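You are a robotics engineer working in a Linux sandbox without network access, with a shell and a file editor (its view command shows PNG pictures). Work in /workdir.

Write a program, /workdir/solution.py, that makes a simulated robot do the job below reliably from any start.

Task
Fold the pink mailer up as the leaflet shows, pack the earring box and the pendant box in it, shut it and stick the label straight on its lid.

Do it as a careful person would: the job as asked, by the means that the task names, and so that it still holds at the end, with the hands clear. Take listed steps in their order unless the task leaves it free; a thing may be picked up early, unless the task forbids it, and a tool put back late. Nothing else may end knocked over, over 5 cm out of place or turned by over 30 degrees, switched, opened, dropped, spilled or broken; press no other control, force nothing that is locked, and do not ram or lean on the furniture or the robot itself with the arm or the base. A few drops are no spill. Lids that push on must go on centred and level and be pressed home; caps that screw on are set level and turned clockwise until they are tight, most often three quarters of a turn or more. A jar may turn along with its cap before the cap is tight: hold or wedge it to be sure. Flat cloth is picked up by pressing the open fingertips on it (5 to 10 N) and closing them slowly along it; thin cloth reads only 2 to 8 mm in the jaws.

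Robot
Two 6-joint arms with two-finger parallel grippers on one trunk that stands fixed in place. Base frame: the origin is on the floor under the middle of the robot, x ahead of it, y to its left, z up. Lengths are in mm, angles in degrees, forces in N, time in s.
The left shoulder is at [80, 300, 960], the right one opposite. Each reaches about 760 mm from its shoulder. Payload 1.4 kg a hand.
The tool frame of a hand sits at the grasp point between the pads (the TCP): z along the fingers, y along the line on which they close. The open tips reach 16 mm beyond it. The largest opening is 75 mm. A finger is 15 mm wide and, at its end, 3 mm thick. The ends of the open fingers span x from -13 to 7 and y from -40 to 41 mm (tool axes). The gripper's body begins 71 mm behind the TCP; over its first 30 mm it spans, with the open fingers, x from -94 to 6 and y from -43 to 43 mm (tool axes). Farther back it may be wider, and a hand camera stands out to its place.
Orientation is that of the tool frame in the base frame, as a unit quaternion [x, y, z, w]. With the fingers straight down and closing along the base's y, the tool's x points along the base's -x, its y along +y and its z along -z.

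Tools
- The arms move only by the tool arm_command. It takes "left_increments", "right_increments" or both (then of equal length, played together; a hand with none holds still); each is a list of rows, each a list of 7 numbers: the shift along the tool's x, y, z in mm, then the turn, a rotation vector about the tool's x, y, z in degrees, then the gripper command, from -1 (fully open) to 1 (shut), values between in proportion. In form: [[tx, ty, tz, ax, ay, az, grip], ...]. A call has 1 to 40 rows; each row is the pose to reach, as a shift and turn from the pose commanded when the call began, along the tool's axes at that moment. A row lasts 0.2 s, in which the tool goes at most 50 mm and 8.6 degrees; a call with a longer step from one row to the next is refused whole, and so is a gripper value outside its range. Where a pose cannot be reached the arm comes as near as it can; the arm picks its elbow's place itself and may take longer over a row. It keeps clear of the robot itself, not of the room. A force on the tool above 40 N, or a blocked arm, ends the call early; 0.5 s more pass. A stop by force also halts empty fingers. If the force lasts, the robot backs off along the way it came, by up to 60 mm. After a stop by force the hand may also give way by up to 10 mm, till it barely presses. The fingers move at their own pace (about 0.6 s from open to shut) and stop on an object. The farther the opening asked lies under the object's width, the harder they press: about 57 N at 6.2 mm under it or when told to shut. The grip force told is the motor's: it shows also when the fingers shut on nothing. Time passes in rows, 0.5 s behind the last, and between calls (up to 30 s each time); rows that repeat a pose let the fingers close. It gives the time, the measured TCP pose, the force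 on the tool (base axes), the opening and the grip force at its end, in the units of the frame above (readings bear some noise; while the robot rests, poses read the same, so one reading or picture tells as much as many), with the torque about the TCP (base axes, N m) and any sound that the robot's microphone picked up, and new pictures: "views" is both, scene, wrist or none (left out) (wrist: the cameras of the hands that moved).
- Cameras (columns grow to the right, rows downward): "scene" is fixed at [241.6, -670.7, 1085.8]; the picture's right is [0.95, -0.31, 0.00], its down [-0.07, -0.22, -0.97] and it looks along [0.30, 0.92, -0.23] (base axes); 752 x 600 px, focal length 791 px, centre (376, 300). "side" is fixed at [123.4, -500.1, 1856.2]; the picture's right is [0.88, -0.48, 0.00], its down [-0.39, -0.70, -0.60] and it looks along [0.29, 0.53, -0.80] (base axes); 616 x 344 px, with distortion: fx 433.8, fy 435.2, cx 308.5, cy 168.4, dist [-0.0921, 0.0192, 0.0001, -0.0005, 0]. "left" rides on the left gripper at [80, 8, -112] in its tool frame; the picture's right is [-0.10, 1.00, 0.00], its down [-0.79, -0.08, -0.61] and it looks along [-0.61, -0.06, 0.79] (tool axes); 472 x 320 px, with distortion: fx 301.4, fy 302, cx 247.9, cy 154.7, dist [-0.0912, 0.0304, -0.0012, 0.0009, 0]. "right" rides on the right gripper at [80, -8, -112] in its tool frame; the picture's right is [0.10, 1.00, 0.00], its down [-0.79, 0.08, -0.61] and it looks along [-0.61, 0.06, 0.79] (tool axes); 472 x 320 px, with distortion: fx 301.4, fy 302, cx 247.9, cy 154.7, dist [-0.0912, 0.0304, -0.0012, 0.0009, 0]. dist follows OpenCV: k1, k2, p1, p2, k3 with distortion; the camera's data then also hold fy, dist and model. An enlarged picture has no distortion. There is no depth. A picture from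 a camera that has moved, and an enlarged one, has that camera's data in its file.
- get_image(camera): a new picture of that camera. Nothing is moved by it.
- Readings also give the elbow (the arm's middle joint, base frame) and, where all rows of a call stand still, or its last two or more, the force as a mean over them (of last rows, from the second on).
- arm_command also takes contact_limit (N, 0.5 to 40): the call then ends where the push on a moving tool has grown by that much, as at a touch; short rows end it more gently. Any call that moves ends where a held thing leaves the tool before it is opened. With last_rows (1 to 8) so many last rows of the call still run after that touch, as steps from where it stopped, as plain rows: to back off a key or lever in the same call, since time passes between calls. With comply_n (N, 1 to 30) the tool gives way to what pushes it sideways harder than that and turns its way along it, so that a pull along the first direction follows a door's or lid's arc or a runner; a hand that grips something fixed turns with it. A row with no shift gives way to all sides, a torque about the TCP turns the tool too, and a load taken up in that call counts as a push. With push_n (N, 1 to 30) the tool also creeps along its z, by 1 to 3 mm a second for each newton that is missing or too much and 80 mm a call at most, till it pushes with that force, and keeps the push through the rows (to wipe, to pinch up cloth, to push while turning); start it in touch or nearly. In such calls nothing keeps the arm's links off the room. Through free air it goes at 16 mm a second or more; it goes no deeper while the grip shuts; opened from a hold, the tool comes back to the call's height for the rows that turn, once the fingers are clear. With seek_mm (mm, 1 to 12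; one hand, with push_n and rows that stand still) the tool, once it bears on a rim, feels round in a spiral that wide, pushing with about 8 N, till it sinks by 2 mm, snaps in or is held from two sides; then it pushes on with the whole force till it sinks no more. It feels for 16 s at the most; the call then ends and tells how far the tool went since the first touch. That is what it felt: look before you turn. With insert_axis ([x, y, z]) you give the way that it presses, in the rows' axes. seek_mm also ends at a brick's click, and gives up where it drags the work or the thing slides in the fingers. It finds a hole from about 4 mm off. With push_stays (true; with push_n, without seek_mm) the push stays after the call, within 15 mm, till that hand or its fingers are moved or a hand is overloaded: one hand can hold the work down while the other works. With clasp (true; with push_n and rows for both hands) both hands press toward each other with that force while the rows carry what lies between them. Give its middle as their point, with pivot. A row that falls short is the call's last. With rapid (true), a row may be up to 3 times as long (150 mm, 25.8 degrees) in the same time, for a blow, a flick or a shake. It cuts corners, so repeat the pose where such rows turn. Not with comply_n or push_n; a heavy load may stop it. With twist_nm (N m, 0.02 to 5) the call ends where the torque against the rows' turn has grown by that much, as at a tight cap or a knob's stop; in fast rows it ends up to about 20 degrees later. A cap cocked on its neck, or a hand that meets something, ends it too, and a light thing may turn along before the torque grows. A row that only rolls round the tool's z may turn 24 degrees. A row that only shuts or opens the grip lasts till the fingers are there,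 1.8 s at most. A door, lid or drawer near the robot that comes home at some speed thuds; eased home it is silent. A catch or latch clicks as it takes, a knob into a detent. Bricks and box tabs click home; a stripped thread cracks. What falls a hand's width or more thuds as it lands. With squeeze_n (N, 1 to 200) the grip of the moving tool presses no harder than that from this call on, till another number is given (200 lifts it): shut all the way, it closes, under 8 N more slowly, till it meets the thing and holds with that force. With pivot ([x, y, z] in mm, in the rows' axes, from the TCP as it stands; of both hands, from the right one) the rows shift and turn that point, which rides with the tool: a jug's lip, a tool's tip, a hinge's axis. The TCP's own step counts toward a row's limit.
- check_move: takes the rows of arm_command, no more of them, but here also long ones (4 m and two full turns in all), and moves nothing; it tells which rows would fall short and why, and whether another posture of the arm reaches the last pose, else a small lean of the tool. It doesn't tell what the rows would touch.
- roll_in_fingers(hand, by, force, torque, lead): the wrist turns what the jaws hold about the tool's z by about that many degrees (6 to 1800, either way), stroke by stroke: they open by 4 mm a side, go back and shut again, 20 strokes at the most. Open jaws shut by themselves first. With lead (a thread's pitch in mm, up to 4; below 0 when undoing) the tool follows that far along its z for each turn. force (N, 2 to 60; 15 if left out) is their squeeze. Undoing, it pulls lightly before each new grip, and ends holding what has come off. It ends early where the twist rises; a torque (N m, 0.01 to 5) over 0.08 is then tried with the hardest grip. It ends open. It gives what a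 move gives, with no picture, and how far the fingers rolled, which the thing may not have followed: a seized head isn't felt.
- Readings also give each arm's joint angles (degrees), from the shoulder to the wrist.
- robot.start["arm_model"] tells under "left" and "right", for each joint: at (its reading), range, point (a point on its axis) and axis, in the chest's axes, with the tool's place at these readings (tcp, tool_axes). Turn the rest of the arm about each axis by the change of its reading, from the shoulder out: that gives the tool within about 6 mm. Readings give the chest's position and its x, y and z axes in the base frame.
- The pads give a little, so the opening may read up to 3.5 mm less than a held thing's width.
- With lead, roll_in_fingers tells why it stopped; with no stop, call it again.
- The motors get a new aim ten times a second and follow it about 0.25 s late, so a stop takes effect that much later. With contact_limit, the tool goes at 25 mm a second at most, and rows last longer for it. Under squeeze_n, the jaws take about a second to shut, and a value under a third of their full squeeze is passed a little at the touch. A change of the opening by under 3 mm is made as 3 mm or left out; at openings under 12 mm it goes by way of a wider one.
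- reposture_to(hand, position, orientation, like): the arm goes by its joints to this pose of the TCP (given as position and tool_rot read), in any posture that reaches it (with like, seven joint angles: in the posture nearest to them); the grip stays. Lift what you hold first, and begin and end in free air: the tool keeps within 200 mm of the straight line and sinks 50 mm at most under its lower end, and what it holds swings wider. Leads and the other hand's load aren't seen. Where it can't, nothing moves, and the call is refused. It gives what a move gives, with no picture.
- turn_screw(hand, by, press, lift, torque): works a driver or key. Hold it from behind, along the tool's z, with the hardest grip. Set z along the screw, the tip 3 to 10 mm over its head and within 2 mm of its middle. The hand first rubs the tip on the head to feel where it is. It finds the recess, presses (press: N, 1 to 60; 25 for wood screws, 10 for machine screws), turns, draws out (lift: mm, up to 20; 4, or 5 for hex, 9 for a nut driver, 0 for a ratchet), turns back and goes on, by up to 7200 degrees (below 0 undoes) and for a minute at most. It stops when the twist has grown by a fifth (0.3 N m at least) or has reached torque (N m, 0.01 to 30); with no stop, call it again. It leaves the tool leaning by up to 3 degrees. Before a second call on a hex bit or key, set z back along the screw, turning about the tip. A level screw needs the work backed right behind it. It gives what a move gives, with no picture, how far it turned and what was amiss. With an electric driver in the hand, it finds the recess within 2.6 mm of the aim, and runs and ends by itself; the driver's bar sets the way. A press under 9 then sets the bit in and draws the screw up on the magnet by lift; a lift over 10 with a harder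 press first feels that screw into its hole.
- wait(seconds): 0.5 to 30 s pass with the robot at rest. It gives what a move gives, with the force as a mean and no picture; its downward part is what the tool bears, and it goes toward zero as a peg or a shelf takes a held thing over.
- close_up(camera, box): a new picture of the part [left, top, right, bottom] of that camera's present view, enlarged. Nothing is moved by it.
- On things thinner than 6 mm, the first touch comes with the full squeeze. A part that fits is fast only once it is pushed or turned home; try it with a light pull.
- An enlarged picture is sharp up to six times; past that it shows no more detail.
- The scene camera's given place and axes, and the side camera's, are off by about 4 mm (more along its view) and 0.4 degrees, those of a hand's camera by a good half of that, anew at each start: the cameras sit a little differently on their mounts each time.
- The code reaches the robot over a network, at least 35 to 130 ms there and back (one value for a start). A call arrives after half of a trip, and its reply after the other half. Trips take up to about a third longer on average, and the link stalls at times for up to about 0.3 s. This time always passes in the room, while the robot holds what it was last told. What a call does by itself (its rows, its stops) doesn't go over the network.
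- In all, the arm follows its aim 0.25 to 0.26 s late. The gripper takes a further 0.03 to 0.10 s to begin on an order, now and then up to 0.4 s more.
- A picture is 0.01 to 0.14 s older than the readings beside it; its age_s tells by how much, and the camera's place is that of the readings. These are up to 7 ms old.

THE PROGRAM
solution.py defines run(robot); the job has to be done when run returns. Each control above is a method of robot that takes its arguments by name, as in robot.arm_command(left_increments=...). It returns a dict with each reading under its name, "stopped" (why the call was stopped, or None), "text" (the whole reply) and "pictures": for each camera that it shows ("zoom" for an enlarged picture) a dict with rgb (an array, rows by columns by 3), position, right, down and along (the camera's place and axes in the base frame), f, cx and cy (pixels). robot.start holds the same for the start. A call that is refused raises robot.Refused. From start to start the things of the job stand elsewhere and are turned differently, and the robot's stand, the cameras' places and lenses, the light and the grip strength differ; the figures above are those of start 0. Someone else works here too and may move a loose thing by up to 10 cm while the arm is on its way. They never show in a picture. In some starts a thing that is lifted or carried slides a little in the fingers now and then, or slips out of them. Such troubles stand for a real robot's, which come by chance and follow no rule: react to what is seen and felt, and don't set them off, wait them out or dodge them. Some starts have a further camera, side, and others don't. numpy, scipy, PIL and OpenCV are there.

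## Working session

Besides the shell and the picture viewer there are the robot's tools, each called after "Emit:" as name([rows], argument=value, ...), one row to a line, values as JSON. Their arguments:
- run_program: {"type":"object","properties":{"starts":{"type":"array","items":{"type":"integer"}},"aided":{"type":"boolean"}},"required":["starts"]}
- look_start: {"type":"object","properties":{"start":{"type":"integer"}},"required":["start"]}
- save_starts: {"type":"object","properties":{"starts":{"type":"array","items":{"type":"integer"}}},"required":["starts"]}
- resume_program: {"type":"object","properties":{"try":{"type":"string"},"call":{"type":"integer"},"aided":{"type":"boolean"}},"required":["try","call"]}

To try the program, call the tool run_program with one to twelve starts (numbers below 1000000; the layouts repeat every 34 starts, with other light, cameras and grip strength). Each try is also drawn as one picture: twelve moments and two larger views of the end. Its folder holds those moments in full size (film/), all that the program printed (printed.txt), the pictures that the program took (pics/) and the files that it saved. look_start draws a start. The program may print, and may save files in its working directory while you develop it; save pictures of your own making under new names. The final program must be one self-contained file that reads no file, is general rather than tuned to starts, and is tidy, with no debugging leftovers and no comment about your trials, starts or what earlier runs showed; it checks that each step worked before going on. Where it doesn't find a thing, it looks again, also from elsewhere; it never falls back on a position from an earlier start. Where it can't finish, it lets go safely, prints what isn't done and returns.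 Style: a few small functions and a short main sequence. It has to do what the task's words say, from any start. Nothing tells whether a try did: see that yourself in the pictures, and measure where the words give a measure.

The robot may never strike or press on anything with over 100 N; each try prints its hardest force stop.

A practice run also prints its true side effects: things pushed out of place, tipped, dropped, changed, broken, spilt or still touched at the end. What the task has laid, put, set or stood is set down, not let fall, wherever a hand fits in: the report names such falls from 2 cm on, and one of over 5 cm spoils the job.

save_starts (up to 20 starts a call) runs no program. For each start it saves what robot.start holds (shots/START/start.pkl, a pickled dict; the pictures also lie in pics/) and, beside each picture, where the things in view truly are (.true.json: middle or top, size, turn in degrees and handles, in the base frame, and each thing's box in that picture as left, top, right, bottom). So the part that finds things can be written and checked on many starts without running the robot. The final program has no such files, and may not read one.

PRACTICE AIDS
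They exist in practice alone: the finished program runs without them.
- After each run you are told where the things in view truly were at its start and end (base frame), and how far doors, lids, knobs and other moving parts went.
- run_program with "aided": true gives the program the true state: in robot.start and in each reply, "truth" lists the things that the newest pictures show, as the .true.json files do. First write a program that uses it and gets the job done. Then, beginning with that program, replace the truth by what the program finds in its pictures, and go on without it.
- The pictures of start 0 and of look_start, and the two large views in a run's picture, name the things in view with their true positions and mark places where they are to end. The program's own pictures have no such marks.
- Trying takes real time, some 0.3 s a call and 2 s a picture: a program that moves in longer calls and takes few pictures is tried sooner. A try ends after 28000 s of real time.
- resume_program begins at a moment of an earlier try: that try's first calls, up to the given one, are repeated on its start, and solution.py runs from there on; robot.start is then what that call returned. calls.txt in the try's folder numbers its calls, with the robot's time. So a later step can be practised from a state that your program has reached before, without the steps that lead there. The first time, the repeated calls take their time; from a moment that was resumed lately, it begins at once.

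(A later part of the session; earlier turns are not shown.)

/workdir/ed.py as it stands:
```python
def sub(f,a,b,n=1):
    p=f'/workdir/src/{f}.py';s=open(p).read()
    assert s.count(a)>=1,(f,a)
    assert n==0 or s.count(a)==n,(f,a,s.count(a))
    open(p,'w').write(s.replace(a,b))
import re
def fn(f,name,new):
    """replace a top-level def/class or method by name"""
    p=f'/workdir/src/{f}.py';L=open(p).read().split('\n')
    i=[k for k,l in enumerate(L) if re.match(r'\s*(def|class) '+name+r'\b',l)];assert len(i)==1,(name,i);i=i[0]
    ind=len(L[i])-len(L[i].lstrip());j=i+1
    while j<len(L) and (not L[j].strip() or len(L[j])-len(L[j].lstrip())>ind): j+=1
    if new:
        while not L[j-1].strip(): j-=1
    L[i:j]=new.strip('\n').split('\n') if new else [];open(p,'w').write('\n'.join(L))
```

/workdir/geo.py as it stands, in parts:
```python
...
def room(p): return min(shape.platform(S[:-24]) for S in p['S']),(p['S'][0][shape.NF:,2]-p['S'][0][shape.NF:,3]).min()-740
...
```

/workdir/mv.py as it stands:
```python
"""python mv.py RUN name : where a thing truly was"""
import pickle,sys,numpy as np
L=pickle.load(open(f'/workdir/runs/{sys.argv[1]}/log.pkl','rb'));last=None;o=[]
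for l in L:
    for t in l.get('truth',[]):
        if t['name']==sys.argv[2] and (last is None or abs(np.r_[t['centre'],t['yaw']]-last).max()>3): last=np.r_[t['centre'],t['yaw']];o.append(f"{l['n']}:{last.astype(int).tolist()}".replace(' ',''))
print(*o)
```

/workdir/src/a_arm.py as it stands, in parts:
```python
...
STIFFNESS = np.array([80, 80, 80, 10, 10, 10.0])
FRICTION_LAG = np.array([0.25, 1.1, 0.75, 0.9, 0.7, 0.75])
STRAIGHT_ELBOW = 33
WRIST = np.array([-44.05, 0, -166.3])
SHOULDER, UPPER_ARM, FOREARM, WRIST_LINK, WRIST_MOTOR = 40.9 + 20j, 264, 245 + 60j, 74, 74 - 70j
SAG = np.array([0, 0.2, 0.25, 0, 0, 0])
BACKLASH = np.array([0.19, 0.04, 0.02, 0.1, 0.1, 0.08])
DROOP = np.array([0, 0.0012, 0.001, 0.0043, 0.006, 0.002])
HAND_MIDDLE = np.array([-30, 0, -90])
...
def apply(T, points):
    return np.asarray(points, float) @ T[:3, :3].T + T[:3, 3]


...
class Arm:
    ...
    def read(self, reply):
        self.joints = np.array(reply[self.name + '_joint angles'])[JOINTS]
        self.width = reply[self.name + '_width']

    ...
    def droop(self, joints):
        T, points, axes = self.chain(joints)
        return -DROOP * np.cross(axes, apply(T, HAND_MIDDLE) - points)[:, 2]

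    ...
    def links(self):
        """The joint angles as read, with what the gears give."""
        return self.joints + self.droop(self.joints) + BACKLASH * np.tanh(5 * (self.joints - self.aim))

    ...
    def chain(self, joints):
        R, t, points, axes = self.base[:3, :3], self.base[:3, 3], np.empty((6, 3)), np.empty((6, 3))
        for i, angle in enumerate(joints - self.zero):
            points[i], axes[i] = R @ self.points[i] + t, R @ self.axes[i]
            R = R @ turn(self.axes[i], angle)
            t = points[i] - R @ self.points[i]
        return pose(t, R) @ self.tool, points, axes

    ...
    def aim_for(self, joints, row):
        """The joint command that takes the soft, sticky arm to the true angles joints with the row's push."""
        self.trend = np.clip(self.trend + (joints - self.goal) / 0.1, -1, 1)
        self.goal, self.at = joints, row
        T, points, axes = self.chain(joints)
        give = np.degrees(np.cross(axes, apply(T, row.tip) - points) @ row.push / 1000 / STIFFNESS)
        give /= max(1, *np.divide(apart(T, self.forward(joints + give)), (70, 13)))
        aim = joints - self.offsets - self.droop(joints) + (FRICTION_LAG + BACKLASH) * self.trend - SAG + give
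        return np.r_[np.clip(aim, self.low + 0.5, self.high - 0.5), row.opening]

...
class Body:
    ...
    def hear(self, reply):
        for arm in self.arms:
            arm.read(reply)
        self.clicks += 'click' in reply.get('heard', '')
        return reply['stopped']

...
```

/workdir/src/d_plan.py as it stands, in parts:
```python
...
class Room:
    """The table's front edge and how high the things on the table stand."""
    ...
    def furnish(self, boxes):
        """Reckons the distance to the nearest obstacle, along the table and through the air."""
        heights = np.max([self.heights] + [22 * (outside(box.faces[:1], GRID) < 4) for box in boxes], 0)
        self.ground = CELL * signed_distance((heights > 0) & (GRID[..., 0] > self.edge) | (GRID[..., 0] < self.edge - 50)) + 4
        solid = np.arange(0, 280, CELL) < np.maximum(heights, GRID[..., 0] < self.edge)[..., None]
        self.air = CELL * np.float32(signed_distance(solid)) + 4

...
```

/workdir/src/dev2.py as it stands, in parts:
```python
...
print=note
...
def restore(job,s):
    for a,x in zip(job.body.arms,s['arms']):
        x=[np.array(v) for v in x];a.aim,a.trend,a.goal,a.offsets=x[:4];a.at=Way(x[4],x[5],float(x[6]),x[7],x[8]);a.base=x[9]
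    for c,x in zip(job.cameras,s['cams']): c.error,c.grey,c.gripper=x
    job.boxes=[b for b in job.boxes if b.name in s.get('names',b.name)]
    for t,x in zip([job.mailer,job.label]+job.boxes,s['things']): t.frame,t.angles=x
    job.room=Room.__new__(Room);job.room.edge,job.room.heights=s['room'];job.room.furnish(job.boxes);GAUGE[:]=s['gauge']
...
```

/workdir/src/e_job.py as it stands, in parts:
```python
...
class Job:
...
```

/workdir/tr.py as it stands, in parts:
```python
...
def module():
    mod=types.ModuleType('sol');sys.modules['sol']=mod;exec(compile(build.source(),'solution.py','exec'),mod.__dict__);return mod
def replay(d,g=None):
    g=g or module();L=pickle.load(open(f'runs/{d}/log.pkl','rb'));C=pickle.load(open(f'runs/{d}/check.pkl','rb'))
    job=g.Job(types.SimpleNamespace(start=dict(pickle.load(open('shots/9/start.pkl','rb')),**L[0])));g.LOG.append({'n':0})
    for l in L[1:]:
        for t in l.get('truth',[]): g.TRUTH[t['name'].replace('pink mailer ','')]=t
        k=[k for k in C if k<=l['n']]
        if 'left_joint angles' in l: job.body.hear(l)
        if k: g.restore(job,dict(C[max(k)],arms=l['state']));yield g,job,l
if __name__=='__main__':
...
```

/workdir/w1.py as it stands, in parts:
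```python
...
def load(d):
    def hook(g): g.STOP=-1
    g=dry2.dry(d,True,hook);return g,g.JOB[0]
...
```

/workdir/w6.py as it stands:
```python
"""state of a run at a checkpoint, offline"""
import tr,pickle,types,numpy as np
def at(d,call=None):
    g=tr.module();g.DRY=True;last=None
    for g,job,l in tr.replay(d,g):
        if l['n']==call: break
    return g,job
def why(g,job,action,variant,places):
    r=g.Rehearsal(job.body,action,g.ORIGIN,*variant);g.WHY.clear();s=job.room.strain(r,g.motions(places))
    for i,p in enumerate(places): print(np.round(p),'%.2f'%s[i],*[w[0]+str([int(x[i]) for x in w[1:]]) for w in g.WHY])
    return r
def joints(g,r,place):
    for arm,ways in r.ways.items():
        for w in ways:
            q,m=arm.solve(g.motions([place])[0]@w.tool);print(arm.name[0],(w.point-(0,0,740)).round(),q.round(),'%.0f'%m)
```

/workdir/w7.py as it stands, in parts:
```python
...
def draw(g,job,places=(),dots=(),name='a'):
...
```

```bash
cd /workdir; ls runs/089_start1; cat runs/089_start1/fault.txt runs/089_start1/notes.txt runs/089_start1/printed.txt| head -30; python ns.py 089 | cut -c1-900
```

```text
calls.txt
fault.txt
film
film.png
notes.txt
pics
printed.txt
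solution.py
0 go  
13 spot pink mailer 0.85  
47 calibrated 0.98  
47 spot pendant box 0.53  
47 fit pend 1040 0  
47 spot earring box 0.34  
47 fit earr 746 55  
47 spot label 0.76  
47 fit labe 768 68  
== 089_start0 47 calibrated 0.93 | 377 err [1.8 3.6 -0.1] | 377 DONE
== 089_start1 47 calibrated 0.98
== 089_start11 47 calibrated 0.96 | 62 SHORT left row 10 (row 10: the arm would meet the robot's body; short by 4.0 mm and 0.0 | 101 stand the front wall up: the left fingers stand 0.0 mm apart | 112 stand the front wall up: the left fingers stand 0.0 mm apart | 123 stand the front wall up: the left fingers stand 0.0 mm apart | 123 GAVE UP stand the front wall up
== 089_start2 47 calibrated 0.94 | 394 DONE
== 089_start20 47 calibrated 0.96 | 355 DONE
== 089_start24 47 calibrated 0.96 | 235 SHORT left row 5 (row 5: the arm would meet the other arm; short by 3.0 mm and 2.0 deg | 244 SHORT left row 3 (row 3: the arm would meet the other arm; short by 8.0 mm and 0.0 deg | 266 stopped in row 9 (left hand): the force on the tool passed its limit at 40 N (the read | 266 roll the other side wall: stopped in row 9 (left hand): the force on the tool passed i | 419 stopped in row 7 (left hand): the held thing left the tool; the commanded pose is now  | 428 shut the lid: the pictures do not show it done | 472 shut the lid: the pictures do not show it done | 503 shut the lid: the pictures do not show it done | 503 GAVE UP shut the lid
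== 089_start29 47 calibrated 0.97 | 379 err [3. 0.2 0.1] | 379 DONE
== 089_start3 47 calibrated 0.92 | 60 put the pendant box aside: the left fingers stand 0.0 mm apart | 74 put the pendant box aside: the left fingers stand 0.0 mm apart | 92 unreachable left [400. 173. 1000.] [19. 29. 60. 82. 92. 14.] 1 | 100 unreachable left [705. 189. 820.] [7. 74. 33. 30. 69. -33.] -0 | 103 put the pendant box aside: the left fingers stand 0.0 mm apart | 103 GAVE UP put the pendant box aside
== 089_start4 47 calibrated 0.95 | 247 pack the earring box: the pictures do not show it done | 291 pack the earring box: the earring box is not clear to see | 335 pack the earring box: the earring box is not clear to see | 335 GAVE UP pack the earring box
== 089_start5 47 calibrated 0.93 | 335 stopped in row 6 (right hand): the held thing left the tool; the commanded pose is now | 343 shut the lid: the pictures do not show it done | 374 shut the lid: the pictures do not show it done | 405 shut the lid: the pictures do not show it done | 405 GAVE UP shut the lid
== 089_start7 47 calibrated 0.95 | 60 put the pendant box aside: the left fingers stand 0.0 mm apart | 74 put the pendant box aside: the left fingers stand 0.0 mm apart | 85 unreachable left [728. 222. 820.] [9. 75. 32. 28. 105. 27.] -1 | 449 DONE
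== 089_start8 47 calibrated 0.89 | 57 crease a back ear: the ear slipped off the fingertip | 107 stopped in row 5 (left hand): the force on the tool passed its limit at 40 N (the read | 107 stand the front wall up: stopped in row 5 (left hand): the force on the tool passed it | 177 err [-3. -0.9 -0.9] | 189 err [-2.9 0.3 -1.1] | 222 unreachable right [321. 101. 847.] [68. 62. 42. 88. 132. 107.] 1 | 233 unreachable left [400. 141. 1000.] [23. 32. 56. 84. 92. 14.] 1 | 234 SHORT left row 10 (row 10: joint 4 at its end (1 is at the shoulder); short by 17.0 mm | 236 unreachable left [397. 130. 999.] [25. 33. 55. 84. 92. 15.] 0 | 239 err [-1. -10. -0.1] F~109/81 B~-0/36 lO~33/19 | 239 stand the back wall up and roll a side wall: the pictures do not show it done | 240 unreachable left [274. 149. 967.] [28. 20. 84. 85. 87. 18.] -0 | 241 SHORT left row 3 (row 3: joint 4 at its end (1 is at the sh
```

```bash
cd /workdir && python ns.py 089 11 3 7:0:100 4:225:250 8:0:240 5:300:345 24:195:430| cut -c1-3800; python mv.py 089_start20 'daisy clay bead';  python ns.py 089 20:0:130
```

```text
== 089_start11 47 calibrated 0.96 | M314,170,-108 | 49 aside pendant box here 2.33 grasp 0.00 best 0.17 [520 360 -70] | 52 box 46.7 | 53 box 46.5 | 57 fit earr 125 0 | 57 aside earring box here 1.75 grasp 0.00 best 0.15 [260 460 -30] | 60 box 48.6 | 61 box 48.6 | 62 SHORT left row 10 (row 10: the arm would meet the robot's body; short by 4.0 mm and 0.0 degrees) | 68 crease a back ear 0.00 [-1, 22, 1, 1, 25, 36, 42] | 72 edge [47.8 -3.1 1.4] | 73 pried [34.6 -3.6 33.5] lBE45 | 77 flat [-39.1 -8.2 6.7] lBE172 | lBE95 | 85 room here 24.64 best 0.00 of 608 | 85 slide left [314. 168. -108.] [359. 123. -58.] | lBE90 M355,121,-58 | 99 stand the front wall up 0.00 [1, 15] | 101 held 0.0 [77.6 34.2 2.5]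 | 101 stand the front wall up: the left fingers stand 0.0 mm apart | 110 stand the front wall up 0.00 [1, 27] | 112 held 0.0 [78. 35.3 2.6] | 112 stand the front wall up: the left fingers stand 0.0 mm apart | 121 stand the front wall up 0.00 [1, 15] | 123 held 0.0 [77.1 33.8 2.4] | 123 stand the front wall up: the left fingers stand 0.0 mm apart | 123 GAVE UP stand the front wall up
== 089_start24 195 flat [-34.1 -4.9 4.6] lBE172 | lBE95 | 205 room here 0.78 best 0.12 of 797 | 205 slide right [377. -7. -93.] [377. 38. -118.] | M377,38,-118 | 218 stand the back wall up and roll a side wall 0.17 [-1] | 228 back up B84 lBE90 M380,37,-118 | 232 under [118.8 -0.1 5.6] lO7 lT5 lI4 rBE86 M388,32,-123 | 233 roll lO86 lT85 lI32 | 235 SHORT left row 5 (row 5: the arm would meet the other arm; short by 3.0 mm and 2.0 degrees) lO89 lT99 lI44 | 236 pinched 6.1 B87 lT74 lI106 M387,29,-121 | 238 seated 5.7 lT86 lI95 | 240 pinched 5.7 F86 rBE89 M384,32,-120 | 241 !! heard click lI92 | 242 seated 5.7 lT89 | 244 SHORT left row 3 (row 3: the arm would meet the other arm; short by 8.0 mm and 0.0 degrees) | 251 room here 17.74 best 0.00 of 1167 | 251 slide left [383. 34. -119.] [473. 64. -94.] | F90 M446,60,-90 | 264 roll the other side wall 0.14 [1] | 266 stopped in row 9 (left hand): the force on the tool passed its limit at 40 N (the readings are from after the stop); the commanded pose is now the measured one M431,61,-84 | 266 roll the other side wall: stopped in row 9 (left hand): the force on the tool passed its limit at 40 N (the readings are from after the stop); the commanded pose is now the measured one | M428,48,-87 | F~96/89 | 275 room here 0.25 best 0.00 of 1193 | 275 slide left [428. 48. -87.] [473. 63. -92.] | lT86 M467,63,-91 | F~100/89 | 288 roll the other side wall 0.06 [1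] | 294 under [114.7 1.5 7.6] rO8 rT4 rI4 | 295 roll rO88 rT96 rI13 | 298 pinched 5.7 rT72 rI108 M467,67,-91 | 299 !! heard click rT90 rI90 | 300 seated 5.7 | 309 pack the pendant box 0.00 [1] | 311 fit pend 119 0 | 314 box 46.7 | 317 box 46.7 | 326 inside 0.72 black 0.00 | 327 pack the earring box 0.00 [-1] | 329 fit earr 119 0 | 332 box 48.6 | 335 box 48.6 | M470,66,-91 | 344 inside 0.58 black 0.58 | 345 fold a lid wing 0.00 [1] | 351 flat 4.2 B90 rW172 | rW92 | 360 fold a lid wing 0.00 [-1] | 366 flat 4.2 lW172 | lW91 M473,68,-91 | 375 room here 0.41 best 0.00 of 1073 | 375 slide right [473. 68. -91.] [443. 53. -81.] | M444,56,-81 | 387 fold the tuck flap 0.00 [-1] | 394 tuck bent B87 Lid-34 Tk98 M449,56,-82 | B90 Lid-2 Tk49 | 405 shut the lid 0.00 [-1] | 409 (6, 60) [2. 3.6 25.7] Lid11 Tk54 | 410 (16, 76) [3.4 2.5 41.1] Tk85 | 411 (20, 96) [3.5 1.5 46.2] Lid14 Tk106 | 412 (23, 109) [3.5 1.6 47.1] Tk117 | 414 (40, 111) [3.6 2.7 47.1] Lid28 Tk130 M441,55,-79 | 415 (55, 115) [4.2 2.1 46.5] Lid43 | 416 (70, 114) [3.9 3.3 37.6] Lid63 | 417 (80, 107) [3.4 4.6 31.8] Lid68 Tk127 M449,51,-80 | 419 stopped in row 7 (left hand): the held thing left the tool; the commanded pose is now the measured one Lid24 Tk163 M457,36,-80 | 420 shut Tk160 M452,34,-82 | 428 fit pink 492 98 Lid35 Tk92 M415,69,-86 | 428 shut the lid: the pictures do not show it done
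== 089_start3 47 calibrated 0.92 | 47 spot earring box 0.37 | 49 fit earr 116 0 M428,-51,22 | 49 aside earring box here 1.20 grasp 0.00 best 0.10 [370 340 -150] | 52 box 48.4 | 53 box 48.4 | 57 fit pend 101 0 | 57 aside pendant box here 25.68 grasp 0.06 best 0.20 [610 260 -130] | 60 box 0.0 | 60 put the pendant box aside: the left fingers stand 0.0 mm apart | 71 fit pend 99 20 | 71 fit pend 124 0 | 71 aside pendant box here 25.71 grasp 0.01 best 0.20 [610 260 -130] | 74 box 0.0 | 74 put the pendant box aside: the left fingers stand 0.0 mm apart | 85 fit pend 113 40 | 85 fit pend 115 19 | 92 unreachable left [400. 173. 1000.] [19. 29. 60. 82. 92. 14.] 1 | 100 fit pend 128 0 | 100 aside pendant box here 25.17 grasp 2.35 best 0.20 [610 260 -130] | 100 unreachable left [705. 189. 820.] [7. 74. 33. 30. 69. -33.] -0 | 103 box 0.0 | 103 put the pendant box aside: the left fingers stand 0.0 mm apart | 103 GAVE UP put the pendant box aside
== 089_start4 228 inside 0.71 black 0.00 | 229 pack the earring box 0.00 [-1] | 231 fit earr 119 0 | 234 box 48.6 | 237 box 48.6 | 246 inside 0.40 black 0.40 | 247 pack the earring box: the pictures do not show it done
== 089_start5 308 room here 1.19 best 0.00 of 1059 | 308 slide left [417. 35. -91.] [387. 5. -91.] | M385,9,-91 | 320 shut the lid 0.00 [1] | 324 (6, 60) [1.7 2.9 29.2] Lid10 Tk53 | 325 (16, 76) [2. 1. 34.4] Lid16 Tk77 | 326 (20, 96) [3.1 0.5 43.4] Tk102 | 327 (23, 109) [3.1 0.4 45.2] Tk114 | 329 (40, 111) [2.9 1.5 45.7] Lid29 Tk126 M380,9,-92 | 330 (55, 115) [3.1 0.7 41.7] Lid47 | 331 (70, 114) [4.3 0.5 29.8] Lid70 Tk123 | 332 (80, 107) [2.9 0.9 25.7] Lid74 Tk118 M385,13,-92 | 334 shut B87 Lid87 Tk143 M374,29,-90 | 335 stopped in row 6 (right hand): the held thing left the tool; the commanded pose is now the measured one Tk147 M336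,25,-90 | B90 Lid47 Tk84 M363,11,-77 | 343 shut the lid: the pictures do not show it done
== 089_start7 47 calibrated 0.95 | 49 fit earr 118 0 M458,-83,38 | 49 aside earring box here 1.42 grasp 0.00 best 0.07 [380 340 -30] | 52 box 48.8 | 53 box 48.8 | 57 aside pendant box here 24.68 grasp 0.08 best 0.05 [620 300 -50] | 60 box 0.0 | 60 put the pendant box aside: the left fingers stand 0.0 mm apart | 71 fit pend 147 55 | 71 aside pendant box here 24.68 grasp 0.00 best 0.06 [620 300 -50] | 74 box 0.0 | 74 put the pendant box aside: the left fingers stand 0.0 mm apart | 85 fit pend 118 52 | 85 fit pend 128 0 | 85 aside pendant box here 24.65 grasp 2.81 best 0.07 [620 300 -70] | 85 unreachable left [728. 222. 820.] [9. 75. 32. 28. 105. 27.] -1 | 88 box 46.8 | 89 box 46.8 | 96 crease a back ear 0.00 [-1, 22, -1, -1, 25, 36, 42] | 100 edge [47. 1.3 0.2]
== 089_start8 47 calibrated 0.89 | M508,131,-155 | 52 crease a back ear 0.17 [-1, 42, -1, 1, -140, 104, 49] | 56 edge [41. -2.2 -1.4] M514,134,-155 | 57 pried [11.3 0.8 26.5] rBE3 | 57 crease a back ear: the ear slipped off the fingertip | 66 crease a back ear 0.17 [-1, 42, -1, 1, -140, 104, 49] | 70 edge [46.2 -2.8 -1.7] | 71 pried [30.1 0.5 33.5] rBE49 M518,134,-154 | 75 flat [-34.3 -6. 4.5] rBE172 | rBE96 | 83 room here 175.69 best 0.00 of 358 | 83 slide left [518. 134. -154.] [398. 134. -74.] | rBE91 M402,132,-74 | 99 stand the front wall up 0.00 [-1, 27] | 101 held 1.0 [78.7 43.3 1.] | 105 under [52.3 -1.8 3.8] F4 B3 rBE95 rO4 M405,130,-78 | 107 stopped in row 5 (left hand): the force on the tool passed its limit at 40 N (the readings are from after the stop); the commanded pose is now the measured one F156 lFE-47 rFE-47 rBE91 rO0 M413,135,-82 | 107 stand the front wall up: stopped in row 5 (left hand): the force on the tool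 passed its limit at 40 N (the readings are from after the stop); the commanded pose is now the measured one | F85 B0 lFE-20 rFE-20 | 116 fold a front ear in 0.19 [1] | 121 flat 4.8 F90 rFE172 M416,135,-79 | F85 rFE91 | 130 fold a front ear in 0.00 [-1] | 135 flat 4.8 F90 lFE172 | F86 lFE91 | F~96/86 | 144 crease the other back ear 0.00 [-1] | 150 under [45.3 2.3 6.6] F92 lBE17 | 152 flat [-32.6 -4.4 4.8] lBE172 | F86 lBE96 | 162 room here 26.35 best 0.67 of 690 | 162 slide left [417. 133. -79.] [342. 163. -124.] | lBE90 M337,164,-124 | 177 err [-3. -0.9 -0.9] | 177 room here 1.54 best 0.44 of 738 | 177 slide left [338. 167. -125.] [353. 167. -125.] | M354,169,-124 | 189 err [-2.9 0.3 -1.1] | 189 room here 0.60 best 0.60 of 89 | 189 stand the back wall up and roll a side wall 0.39 [-1] | 199 back up B85 M348,169,-122 | 203 under [122. -0.3 8.] lO8 lT6 lI6 rBE83 M362,168,-131 | 204 roll lFE97 lBE98 lO60 lT96 lI13 M363,171,-132 | 207 pinched 0.0 lFE82 lO42 lT106 lI9 | 209 seated 0.0 lFE119 lO3 lT156 lI13 rBE89 M352,163,-125 | 211 pinched 0.0 lFE109 lO6 lT152 M353,170,-125 | 213 seated 0.0 lFE117 lBE113 lO10 lT157 | 215 pinched 0.0 lFE107 lBE99 lO6 lT153 lI10 | 217 seated 0.0 lFE114 lBE112 lO10 lT157 | 222 unreachable right [321. 101. 847.] [68. 62. 42. 88. 132. 107.] 1 F81 B36 lFE91 lBE96 lO19 lT94 lI6 | 226 fit pink 467 191 | 226 fit pink 467 192 | 233 unreachable left [400. 141. 1000.] [23. 32. 56. 84. 92. 14.] 1 | 234 SHORT left row 10 (row 10: joint 4 at its end (1 is at the shoulder); short by 17.0 mm and 2.0 degrees) | 236 unreachable left [397. 130. 999.] [25. 33. 55. 84. 92. 15.] 0 | 239 fit pink 1034 287 | 239 err [-1. -10. -0.1] F~109/81 B~-0/36 lO~33/19 | 239 stand the back wall up and roll a side wall: the pictures do not show it done | 240 unreachable left [274.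 149. 967.] [28. 20. 84. 85. 87. 18.] -0
0:[485,270,748,-90] 61:[456,289,748,-55]
== 089_start20 47 calibrated 0.96 | 49 fit earr 117 0 M463,-91,-108 | 49 aside earring box here 1.95 grasp 0.00 best 0.10 [410 340 -30] | 52 box 48.5 | 53 box 48.5 | 57 aside pendant box here 28.36 grasp 0.00 best 0.22 [410 440 -90] | 60 box 46.2 | 62 box 46.2 | 69 crease a back ear 0.00 [1, 22, 1, 1, 25, 36, 42] | 73 edge [47.5 -0.1 0.5] | 74 pried [34.2 1.1 34.1] rBE45 | 78 flat [-34.2 -3.1 6.] rBE172 | rBE96 | 86 stand the front wall up 0.00 [-1, 15] | 88 held 0.9 [78.1 41.2 2.3] rBE90 | 92 under [52.9 -0.3 6.3] F4 rBE94 rO4 M466,-94,-110 | 94 flat [-51.4 0.6 20.1] F152 lFE-31 rFE-31 rBE91 rO0 M472,-93,-113 | F94 lFE-39 rFE-39 M469,-93,-111 | 104 fold a front ear in 0.00 [1] | 109 flat 5.3 F90 rFE172 M472,-95,-110 | rFE91 | 118 fold a front ear in 0.00 [-1] | 123 flat 4.8 lFE172 M475,-96,-111 | lFE92
```

```bash
cd /workdir && python tr.py 089_start8 199 204 | cut -c1-200; python tr.py 089_start8 105 108| cut -c1-200;  python tr.py 089_start24 228 233 | cut -c1-200; python tr.py 089_start24 252 266 | grep -v get| cut -c1-200; python tr.py 089_start3 58 60 'pendant box'; python tr.py 089_start7 58 60 'pendant box';python tr.py 089_start11 100 101
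```

```text
199 arm r[75.6 29.4 16.6] want[74. 30. 19.] w1.0 g51.2 f[-7. -3. -1.] M348,169,-122 
200 arm l[-227.1   23.1   10.9] want[-225.   24.    8.] w0.0 g39.4 f[0. 0. 1.]  
201 arm r[79.7 29.  14.4] want[71. 29. 19.] w1.0 g51.1 f[-5. -2.  2.] rBE84 rO5 M358,162,-131 
202 arm l[-202.4  -30.2    7.9] want[-196.  -27.    8.] w0.0 g39.3 f[-5.  1. -2.]  
203 arm r[80.8 26.9 14.1] want[76. 29. 19.] w1.2 g50.7 f[9. 3. 3.] lO8 lT6 lI6 rO1 M362,168,-131 
204 arm l[-59.5  15.8  62.4] want[-37. -10.  38.] w44.8 g0.0 f[-1.  0.  9.] lFE97 lBE98 lO60 lT96 lI13 M363,171,-132 
105 arm r[77.5 43.3  1.1] want[72. 46.  1.] w1.0 g50.6 f[-1.  3. 11.] F4 B3 rBE95 rO4 M405,130,-78 
106 arm l[-28.8 -27.2  16.8] want[-26. -20.  16.] w0.0 g36.7 f[-2. -4. 12.] F145 lFE-7 rFE-7 rBE91 rO0 M411,136,-82 
107 arm l[-27.4 -25.5  12.2] want[-27. -23.   4.] w10.0 g0.1 f[-1. -2.  3.] F156 lFE-47 rFE-47 stopped in row 5 (left hand): the force on the tool passed its limit at 40 N (the readings are from after
108 arm l[-26.2 -41.7  28. ] want[-27. -40.  28.] w29.5 g0.0 f[-2. -3.  2.] F151 lFE-38 rFE-38 M419,137,-84 
228 arm r[76.6 25.3 20.9] want[78. 24. 19.] w1.1 g52.0 f[ 0.  0. -3.] B84 M380,37,-118 
229 arm l[-221.6   -6.    10.1] want[-220.   -6.    8.] w0.0 g40.2 f[-1.  0.  3.]  
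230 arm r[81.2 25.6 17.6] want[73. 28. 19.] w1.1 g51.4 f[-2. -2.  2.] rBE84 rO5 M381,31,-124 
231 arm l[-199.8  -29.8    6.1] want[-194.  -28.    8.] w0.0 g40.1 f[-4.  3. -2.]  
232 arm r[79.1 24.3 17. ] want[76. 21. 19.] w1.1 g52.1 f[4. 1. 5.] lO7 lT5 lI4 rO1 M388,32,-123 
233 arm l[-38.3 -14.3  43.4] want[-41. -18.  38.] w47.9 g0.1 f[-0. -0.  4.] lO86 lT85 lI32 
Still running in the background as job /tmp/bash_jobs.1000/5b7f45f2180f (pid 12643).
```

```bash
cd /workdir && cat > trk.py <<'EOF'
"""joint tracking errors at free-air stops"""
import tr,numpy as np,glob,pickle,types,sys
g=tr.module();D={}
for d in sorted(glob.glob('runs/08[89]*/log.pkl')):
    L=pickle.load(open(d,'rb'));job=g.Job(types.SimpleNamespace(start=L[0]))
    for l in L[1:]:
        if l['call']!='arm_command' or l['stopped']: continue
        job.body.hear(l)
        for a,x in zip(job.body.arms,l['state']):
            if a.name+'_increments' not in l['kw'] or len(l['kw'][a.name+'_increments'])==40: continue
            x=[np.array(v) for v in x];a.aim,a.trend,a.goal,a.offsets=x[:4];a.base=x[9]
            if x[4][2]<740+70 or abs(x[8]).max()>0: continue
            T,P,A=a.chain(a.joints)
            grav=np.cross(A,g.apply(T,g.HAND_MIDDLE)-P)[:,2]
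            J=np.cross(A,g.apply(T,(6.5,0,16))-P)*np.pi/180
            D.setdefault((d[5:-8],a.name[0]),[]).append((a.joints-a.aim,a.trend,grav,a.links+a.offsets-a.goal,a.joints,*J.T))
pickle.dump({k:np.array(v) for k,v in D.items()},open('v/trk.pkl','wb'))
EOF
python trk.py; python - <<'EOF'
import pickle,numpy as np
np.set_printoptions(precision=2,suppress=True,linewidth=200)
D=pickle.load(open('/workdir/v/trk.pkl','rb'))
for k,v in D.items():
    if k[0][:3]!='089': continue
    lag=[];sag=[];res=[]
    for j in range(6):
        e,t=v[:,0,j],v[:,1,j];p,n=np.median(e[t>.99]),np.median(e[t<-.99]);lag.append((n-p)/2);sag.append((n+p)/2);res.append(e+lag[-1]*t-sag[-1])
    res=np.array(res).T
    tip=lambda e:np.percentile(np.linalg.norm((v[:,5:8]*e[:,None]).sum(-1),axis=1),(50,90))
    print(k[0][9:],k[1],len(v),np.array(lag),np.array(sag),tip(v[:,3]).round(1),tip(res).round(1))
EOF
```

```text
0 l 90 [0.4  1.04 0.91 0.91 0.77 0.55] [ 0.06  0.02  0.18 -0.04  0.14  0.19] [3.2 5.1] [2.  4.2]
0 r 76 [0.4  0.96 0.89 0.97 0.72 0.73] [ 0.04  0.02  0.16  0.01 -0.01  0.  ] [2.1 5.1] [1.9 3.3]
11 l 28 [0.32 0.8  0.84 0.4  0.72 0.68] [ 0.13 -0.03  0.05  0.19 -0.03  0.17] [4.3 5.8] [2.4 4.5]
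11 r 25 [0.21 0.8  0.84 0.91 0.5  0.58] [ 0.06  0.02  0.27 -0.04  0.04  0.05] [2.9 4.7] [2.1 3.2]
2 l 95 [0.26 0.91 0.86 0.74 0.68 0.63] [-0.02 -0.1   0.18  0.15  0.06 -0.04] [3.1 5.6] [1.8 3.4]
2 r 77 [0.38 0.98 0.86 0.77 0.82 0.67] [-0.04  0.12  0.05 -0.05  0.06 -0.02] [3.1 5.7] [2.2 4.8]
20 l 83 [0.35 1.1  0.76 0.78 0.84 0.75] [ 0.07 -0.05  0.21 -0.05  0.18 -0.  ] [2.9 4.6] [2.1 4.4]
20 r 71 [0.35 1.   0.82 0.83 0.85 0.56] [ 0.03  0.09  0.12 -0.01  0.13  0.08] [2.4 3.9] [1.6 3.5]
24 l 125 [0.43 1.17 0.86 0.86 0.66 0.6 ] [-0.05  0.36  0.15  0.05  0.02  0.09] [ 4.2 11. ] [4. 9.]
24 r 97 [0.38 0.98 0.88 0.84 0.67 0.55] [ 0.02 -0.02  0.15  0.08  0.17  0.07] [3.1 5.3] [2.1 5.1]
29 l 89 [0.35 1.06 0.85 0.74 0.61 0.62] [-0.01  0.03  0.24  0.07  0.1  -0.08] [2.6 4.4] [1.8 4.3]
29 r 77 [0.37 1.18 0.77 0.87 0.73 0.68] [-0.04  0.11  0.08  0.14  0.15 -0.05] [2.7 5.6] [1.8 5. ]
3 l 29 [0.37 1.01 0.88 0.72 0.71 0.54] [ 0.02  0.03  0.12  0.01  0.01 -0.1 ] [3.1 5.7] [1.7 3.7]
3 r 25 [0.4  0.88 0.89 0.88 0.66 0.63] [ 0.04 -0.    0.07  0.01  0.13  0.11] [2.5 4.8] [1.9 3. ]
4 l 87 [0.28 0.96 0.77 0.88 0.67 0.57] [ 0.05 -0.11  0.1   0.03  0.11  0.2 ] [2.8 4.4] [1.7 4.9]
4 r 60 [0.42 0.93 0.84 0.78 0.58 0.55] [ 0.02 -0.02  0.22  0.05  0.09  0.03] [2.4 4. ] [1.5 3. ]
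5 l 102 [0.29 0.92 0.84 0.91 0.7  0.69] [-0.04  0.    0.05  0.01  0.13 -0.05] [3.  5.5] [1.6 3.7]
5 r 78 [0.37 0.9  0.9  0.86 0.76 0.71] [ 0.01 -0.03  0.16  0.06  0.14  0.07] [2.8 5.4] [2.1 4.9]
7 l 107 [0.32 1.04 0.9  0.78 0.67 0.66] [-0.03  0.05  0.16  0.03  0.17  0.05] [3.  5.2] [1.9 4.1]
7 r 89 [0.33 1.09 0.89 0.91 0.63 0.61] [0.02 0.15 0.03 0.12 0.22 0.11] [3. 5.] [2.1 4. ]
8 l 64 [0.55 0.78 0.78 0.85 0.77 0.67] [-0.23 -0.23  0.23  0.32  0.26 -0.13] [ 4.2 55.6] [ 3.8 56.4]
8 r 55 [0.43 1.1  0.75 0.91 0.74 0.72] [-0.03  0.35 -0.01  0.3  -0.15 -0.25] [ 3.8 25.6] [ 3.6 24.5]
```

```bash
cd /workdir && cat /tmp/bash_jobs.1000/5b7f45f2180f/stdout | tail -n +17; ls -la runs/089_start24/log.pkl; ps aux --sort=-%cpu | head -4 | cut -c1-150; python - <<'EOF'
import pickle,numpy as np
from scipy.optimize import least_squares
np.set_printoptions(precision=3,suppress=True,linewidth=200)
D=pickle.load(open('/workdir/v/trk.pkl','rb'));v=np.vstack(list(D.values()));R=[]
for j in range(6):
    e,t,gr=v[:,0,j],v[:,1,j],v[:,2,j]/100
    A=np.c_[-t,-t*abs(gr),np.ones_like(t),-gr]
    x=least_squares(lambda x:np.r_[A@x-e,.1*x],np.zeros(4),loss='cauchy',f_scale=.15).x;R.append(e-A@x);print(j,x,np.percentile(gr,(5,50,95)),np.percentile(abs(R[-1]),(50,90)))
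tip=lambda e:np.percentile(np.linalg.norm((v[:,5:8]*e[:,None]).sum(-1),axis=1),(50,90))
print(tip(v[:,3]),tip(np.array(R).T))
EOF
```

```text
-rw-r--r-- 1 agent agent 88407029 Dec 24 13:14 runs/089_start24/log.pkl
USER       PID %CPU %MEM    VSZ   RSS TTY      STAT START   TIME COMMAND
root     11420  0.3  0.0      0     0 ?        I    12:23   0:15 [kdamond.0]
0 [ 0.359 -0.596  0.016 -0.218] [-0.05  -0.009  0.018] [0.098 0.274]
1 [-0.077  0.338 -0.185  0.098] [-4.748 -3.221 -2.061] [0.143 0.405]
2 [0.425 0.145 0.089 0.021] [-3.264 -2.85  -2.24 ] [0.174 0.512]
3 [0.6   0.387 0.012 0.059] [-0.988 -0.54   0.257] [0.217 0.598]
4 [0.563 0.552 0.035 0.382] [-0.505 -0.093  0.199] [0.138 0.398]
5 [ 0.6    1.078  0.046 -0.207] [-0.064 -0.001  0.031] [0.157 0.4  ]
[2.871 5.383] [1.498 3.531]
```

```bash
cd /workdir && kill -- -$(cat /tmp/bash_jobs.1000/5b7f45f2180f/pid); cat > /tmp/e.py <<'EOF'
from ed import *
sub('a_arm',"FRICTION_LAG = np.array([0.25, 1.1, 0.75, 0.9, 0.7, 0.75])\n","")
sub('a_arm',"SAG = np.array([0, 0.2, 0.25, 0, 0, 0])\n","""LAG, LAG_BY_LOAD = np.array([0.35, -0.08, 0.43, 0.6, 0.56, 0.62]), np.array([0, 3.4, 1.45, 3.9, 5.5, 0])
SAG, SAG_BY_LOAD = np.array([0.02, -0.19, 0.09, 0, 0.04, 0.05]), np.array([0, 1, 0.2, 0.6, 3.8, 0])
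""")
sub('a_arm',"DROOP = np.array([0, 0.0012, 0.001, 0.0043, 0.006, 0.002])","DROOP = np.array([0, 1.2, 1, 4.3, 6, 2])")
fn('a_arm','droop','''
    def load(self, joints):
        """The lever of the hand's weight about each joint, in metres."""
        T, points, axes = self.chain(joints)
        return -np.cross(axes, apply(T, HAND_MIDDLE) - points)[:, 2] / 1000
''')
sub('a_arm',"self.joints + self.droop(self.joints) +","self.joints + DROOP * self.load(self.joints) +")
sub('a_arm',"        aim = joints - self.offsets - self.droop(joints) + (FRICTION_LAG + BACKLASH) * self.trend - SAG + give\n","""        load = self.load(joints)
        aim = joints - self.offsets - SAG - (DROOP + SAG_BY_LOAD) * load + (BACKLASH + LAG + LAG_BY_LOAD * abs(load)) * self.trend + give
""")
s=open('tr.py').read()
s=s.replace("        if k: g.restore(job,dict(C[max(k)],arms=l['state']));yield g,job,l","        if k: f=g.Room.furnish;g.Room.furnish=lambda *a:0;g.restore(job,dict(C[max(k)],arms=l['state']));g.Room.furnish=f;yield g,job,l")
open('tr.py','w').write(s)
s=open('w6.py').read()
s=s.replace("    return g,job\n","    job.room.furnish(job.boxes);return g,job\n");open('w6.py','w').write(s)
EOF
python - < /tmp/e.py; grep -n droop src/*.py; python tr.py 089_start24 252 266 | grep -v get| cut -c1-200; python tr.py 089_start3 58 60 'pendant box'; python tr.py 089_start7 58 60 'pendant box';python tr.py 089_start11 100 101
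```

```text
252 arm r[446.3 150.1 199. ] want[445. 153. 200.] w0.0 g36.5 f[-0. -5. -1.]  
253 arm l[-76.7 -44.   50.9] want[-80. -42.  96.] w36.5 g0.1 f[-0.  1.  3.]  
254 arm l[-76.    8.8   7.6] want[-82. -12.  33.] w6.1 g32.4 f[-1. -2.  6.] F90 M374,35,-116 
255 arm l[-77.5   6.9   7. ] want[-94.  -9.  34.] w5.7 g31.9 f[-1. -3.  5.] M406,25,-110 
256 arm l[-78.6   6.    7.2] want[-101.   -7.   34.] w5.7 g31.5 f[-1. -5.  6.] M452,43,-95 
257 arm l[-74.9   6.6   5. ] want[-94.  -5.  34.] w32.3 g0.1 f[ 0. -3.  7.] M458,50,-90 
258 arm l[-79.5  -5.3  69.5] want[-85. -10. 107.] w32.3 g0.0 f[ 1.  4. -2.] M446,60,-90 
259 arm l[-245.   -59.1   97.9] want[-244.  -53.  150.] w0.0 g39.8 f[ 2.  1. -2.]  
260 arm l[-245.1  -59.    98.7] want[-244.  -53.  150.] w0.0 g40.1 f[ 1.  1. -2.]  
261 arm r[236.6 -54.7 147.8] want[236. -53. 150.] w0.0 g36.8 f[ 2. -3. -0.]  
265 arm l[-75.4 -45.7  50.5] want[-79. -45.  97.] w35.0 g0.1 f[-1.  1.  3.]  
266 arm l[-64.3   5.3   3.9] want[-79.  -5.  33.] w35.0 g0.0 f[ 1.  1. -1.] M431,61,-84 stopped in row 9 (left hand): the force on the tool passed its limit at 40 N (the readings are from after the st
58 arm l[ 2.3  0.1 49.8] want[-1.  1. 42.] w74.4 g0.1 f[0. 0. 3.]  
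59 arm l[-28.7  -6.8  16.6] want[-33.   0.   7.] w0.0 g19.6 f[ 1. -0.  1.]  
60 arm l[-36.3  -4.2  26.7] want[-33.   0.  32.] w0.0 g20.3 f[ 1. -1. -3.]  
58 arm l[ 4.7  3.1 47.3] want[ 3.  2. 42.] w75.0 g0.0 f[-1.  1.  0.]  
59 arm l[-23.    7.5  16.9] want[-26.   1.   7.] w0.0 g0.1 f[-7. -2.  2.]  
60 arm l[-27.    5.4  31.9] want[-26.   1.  32.] w0.0 g0.1 f[ 2.  2. -2.]  
100 arm l[-75.2  36.4  13.6] want[-76.  41.  11.] w26.8 g0.1 f[-0.  1.  2.]  
101 arm l[-76.   33.8   2.5] want[-76.  41.   1.] w0.0 g58.7 f[-2. -0.  6.]  
```

```bash
cd /workdir && python - <<'EOF'
import pickle,re
for d,N in (('089_start24',(235,244)),('089_start11',(62,)),('089_start8',(234,241))):
  for l in pickle.load(open(f'runs/{d}/log.pkl','rb')):
    if l['n'] in N: print(l['n'],{k:len(v) for k,v in l['kw'].items() if 'incr' in k},l['stopped'],[x for x in l['text'].split('\n') if not re.match('(left|right)_|chest|time',x)][:4])
EOF
python tr.py 089_start24 234 248 | grep -v get| cut -c1-120;python tr.py 089_start11 62 64 | grep -v get| cut -c1-120
```

```text
235 {'left_increments': 7} None ['left hand out of reach, approached as far as the arm can: row 5 (row 5: the arm would meet the other arm; short by 3.0 mm and 2.0 degrees)', "left joints allow a turn about the tool's z of: [0.0, -110.0]"]
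244 {'left_increments': 10} None ['left hand out of reach, approached as far as the arm can: row 3 (row 3: the arm would meet the other arm; short by 8.0 mm and 0.0 degrees)', "left joints allow a turn about the tool's z of: [0.0, -90.0]"]
62 {'left_increments': 15} None ["left hand out of reach, approached as far as the arm can: row 10 (row 10: the arm would meet the robot's body; short by 4.0 mm and 0.0 degrees)", "left joints allow a turn about the tool's z of: [0.0, -90.0]"]
234 {'left_increments': 13, 'right_increments': 13} None ['left hand out of reach, approached as far as the arm can: row 10 (row 10: joint 4 at its end (1 is at the shoulder); short by 17.0 mm and 2.0 degrees)', "left joints allow a turn about the tool's z of: [130.0, -110.0]", "right joints allow a turn about the tool's z of: [100.0, -140.0]", 'stops so far: 1, the hardest at 40 N']
241 {'left_increments': 5} None ['left hand out of reach, approached as far as the arm can: row 3 (row 3: joint 4 at its end (1 is at the shoulder); short by 6.0 mm and 1.0 degrees)', "left joints allow a turn about the tool's z of: [80.0, -70.0]", 'stops so far: 1, the hardest at 40 N']
234 arm r[78.8 26.3 17.8] want[77. 22. 19.] w1.1 g52.4 f[4. 1. 1.]  
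235 arm l[-49.7 -13.5  24.9] want[-54. -20.  12.] w33.1 g0.2 f[-1. -1.  3.] lO89 lT99 lI44 
236 arm l[-78.6 -14.8  25.1] want[-81. -18.  14.] w6.1 g29.5 f[0. 2. 0.] B87 lT74 lI106 rBE88 M387,29,-121 
237 arm l[-75.6 -15.5  21.6] want[-81. -18.   8.] w6.1 g29.1 f[-0. -2. 16.]  
238 arm l[-78.3 -15.2  21.6] want[-81. -18.   8.] w5.7 g52.2 f[-1. -5. 11.] lT86 lI95 
239 arm l[-59.6 -17.3  16.8] want[-61. -15.  12.] w29.6 g0.0 f[-1.  1. -2.] F87 
240 arm l[-79.3 -17.5  16.7] want[-80. -13.  14.] w5.7 g52.1 f[ 1.  1. -0.] M384,32,-120 
241 arm l[-75.8 -18.8  12.6] want[-80. -13.   8.] w6.5 g5.2 f[ 0. -1. 11.] lI92 
242 arm l[-77.3 -18.4  13.6] want[-80. -13.   8.] w5.7 g52.5 f[ 0. -3.  8.] lT89 
243 arm l[-59.3 -13.6  15.9] want[-61.  -9.  12.] w29.6 g0.0 f[-0.  0. -2.]  
244 arm l[-58.9 -11.7  27.7] want[-61.  -9.  70.] w29.6 g0.1 f[-1.  1. -3.]  
245 arm r[77.3 24.5 20.4] want[75. 22. 19.] w32.3 g0.0 f[ 2.  1. -0.]  
246 arm r[77.4  6.7 92.8] want[75.  4. 92.] w32.3 g0.1 f[ 1.  0. -3.]  
247 arm l[-178.1 -184.4  101.8] want[-180. -182.  150.] w0.0 g40.2 f[0. 4. 0.]  
248 arm r[239.3  50.6 154.9] want[240.  51. 150.] w0.0 g37.2 f[-3.  0.  1.]  
62 arm l[-258.9 -141.8    6. ] want[-263. -140.    4.] w48.6 g21.4 f[1. 1. 2.]  
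63 arm l[-258.5 -139.5   84.1] want[-263. -140.   80.] w58.7 g0.1 f[ 0. -1. -2.]  
64 arm l[-168.8  -61.   154.8] want[-171.  -59.  150.] w0.0 g41.9 f[-3.  1.  0.]  
```

```bash
cd /workdir && cat > /tmp/a.py <<'EOF'
import w6,w7,numpy as np,cv2
g,job=w6.at('089_start24',205)
for s in (1,-1): r=w6.why(g,job,g.raise_back_wall,(s,),[(377,-7,-93),(377,38,-118),(377,60,-95),(400,20,-90),(340,20,-90)])
w7.draw(g,job,name='b')
g,job=w6.at('089_start8',162)
for s in (1,-1): r=w6.why(g,job,g.raise_back_wall,(s,),[(417,133,-79),(350,167,-125),(350,180,-100),(350,200,-90),(380,150,-75)])
w7.draw(g,job,name='c')
cv2.imwrite('v/a.png',np.hstack([cv2.imread(f'v/{k}.png') for k in 'bc']))
EOF
python - < /tmp/a.py
```

```text
[377  -7 -93] 0.78 l[34, 61] r[17, 25] a[3]
[ 377   38 -118] 20.83 l[32, 54] r[7, -49] a[14]
[377  60 -95] 0.42 l[28, 61] r[9, 25] a[10]
[400  20 -90] 1.54 l[34, 76] r[0, 26] a[8]
[340  20 -90] 1.42 l[28, 19] r[13, 10] a[-4]
[377  -7 -93] 0.84 l[18, 29] r[25, 52] a[2]
[ 377   38 -118] 0.16 l[23, 26] r[26, 37] a[17]
[377  60 -95] 0.79 l[20, 20] r[17, 47] a[3]
[400  20 -90] 0.57 l[20, 21] r[16, 76] a[7]
[340  20 -90] 1.47 l[6, 10] r[27, 19] a[-5]
[417 133 -79] 28.33 l[26, 42] r[-19, -9] a[20]
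[ 350  167 -125] 50.05 l[28, 49] r[-3, -79] a[-6]
[ 350  180 -100] 32.98 l[18, 25] r[-19, -24] a[18]
[350 200 -90] 31.08 l[14, 25] r[-19, -19] a[27]
[380 150 -75] 28.46 l[23, 25] r[-19, -9] a[15]
[417 133 -79] 26.35 l[23, 1] r[-19, 26] a[18]
[ 350  167 -125] 0.24 l[27, 13] r[4, 14] a[16]
[ 350  180 -100] 28.04 l[18, -8] r[-19, 19] a[23]
[350 200 -90] 28.08 l[15, -8] r[-19, 25] a[21]
[380 150 -75] 28.51 l[12, -9] r[-19, 36] a[13]
```

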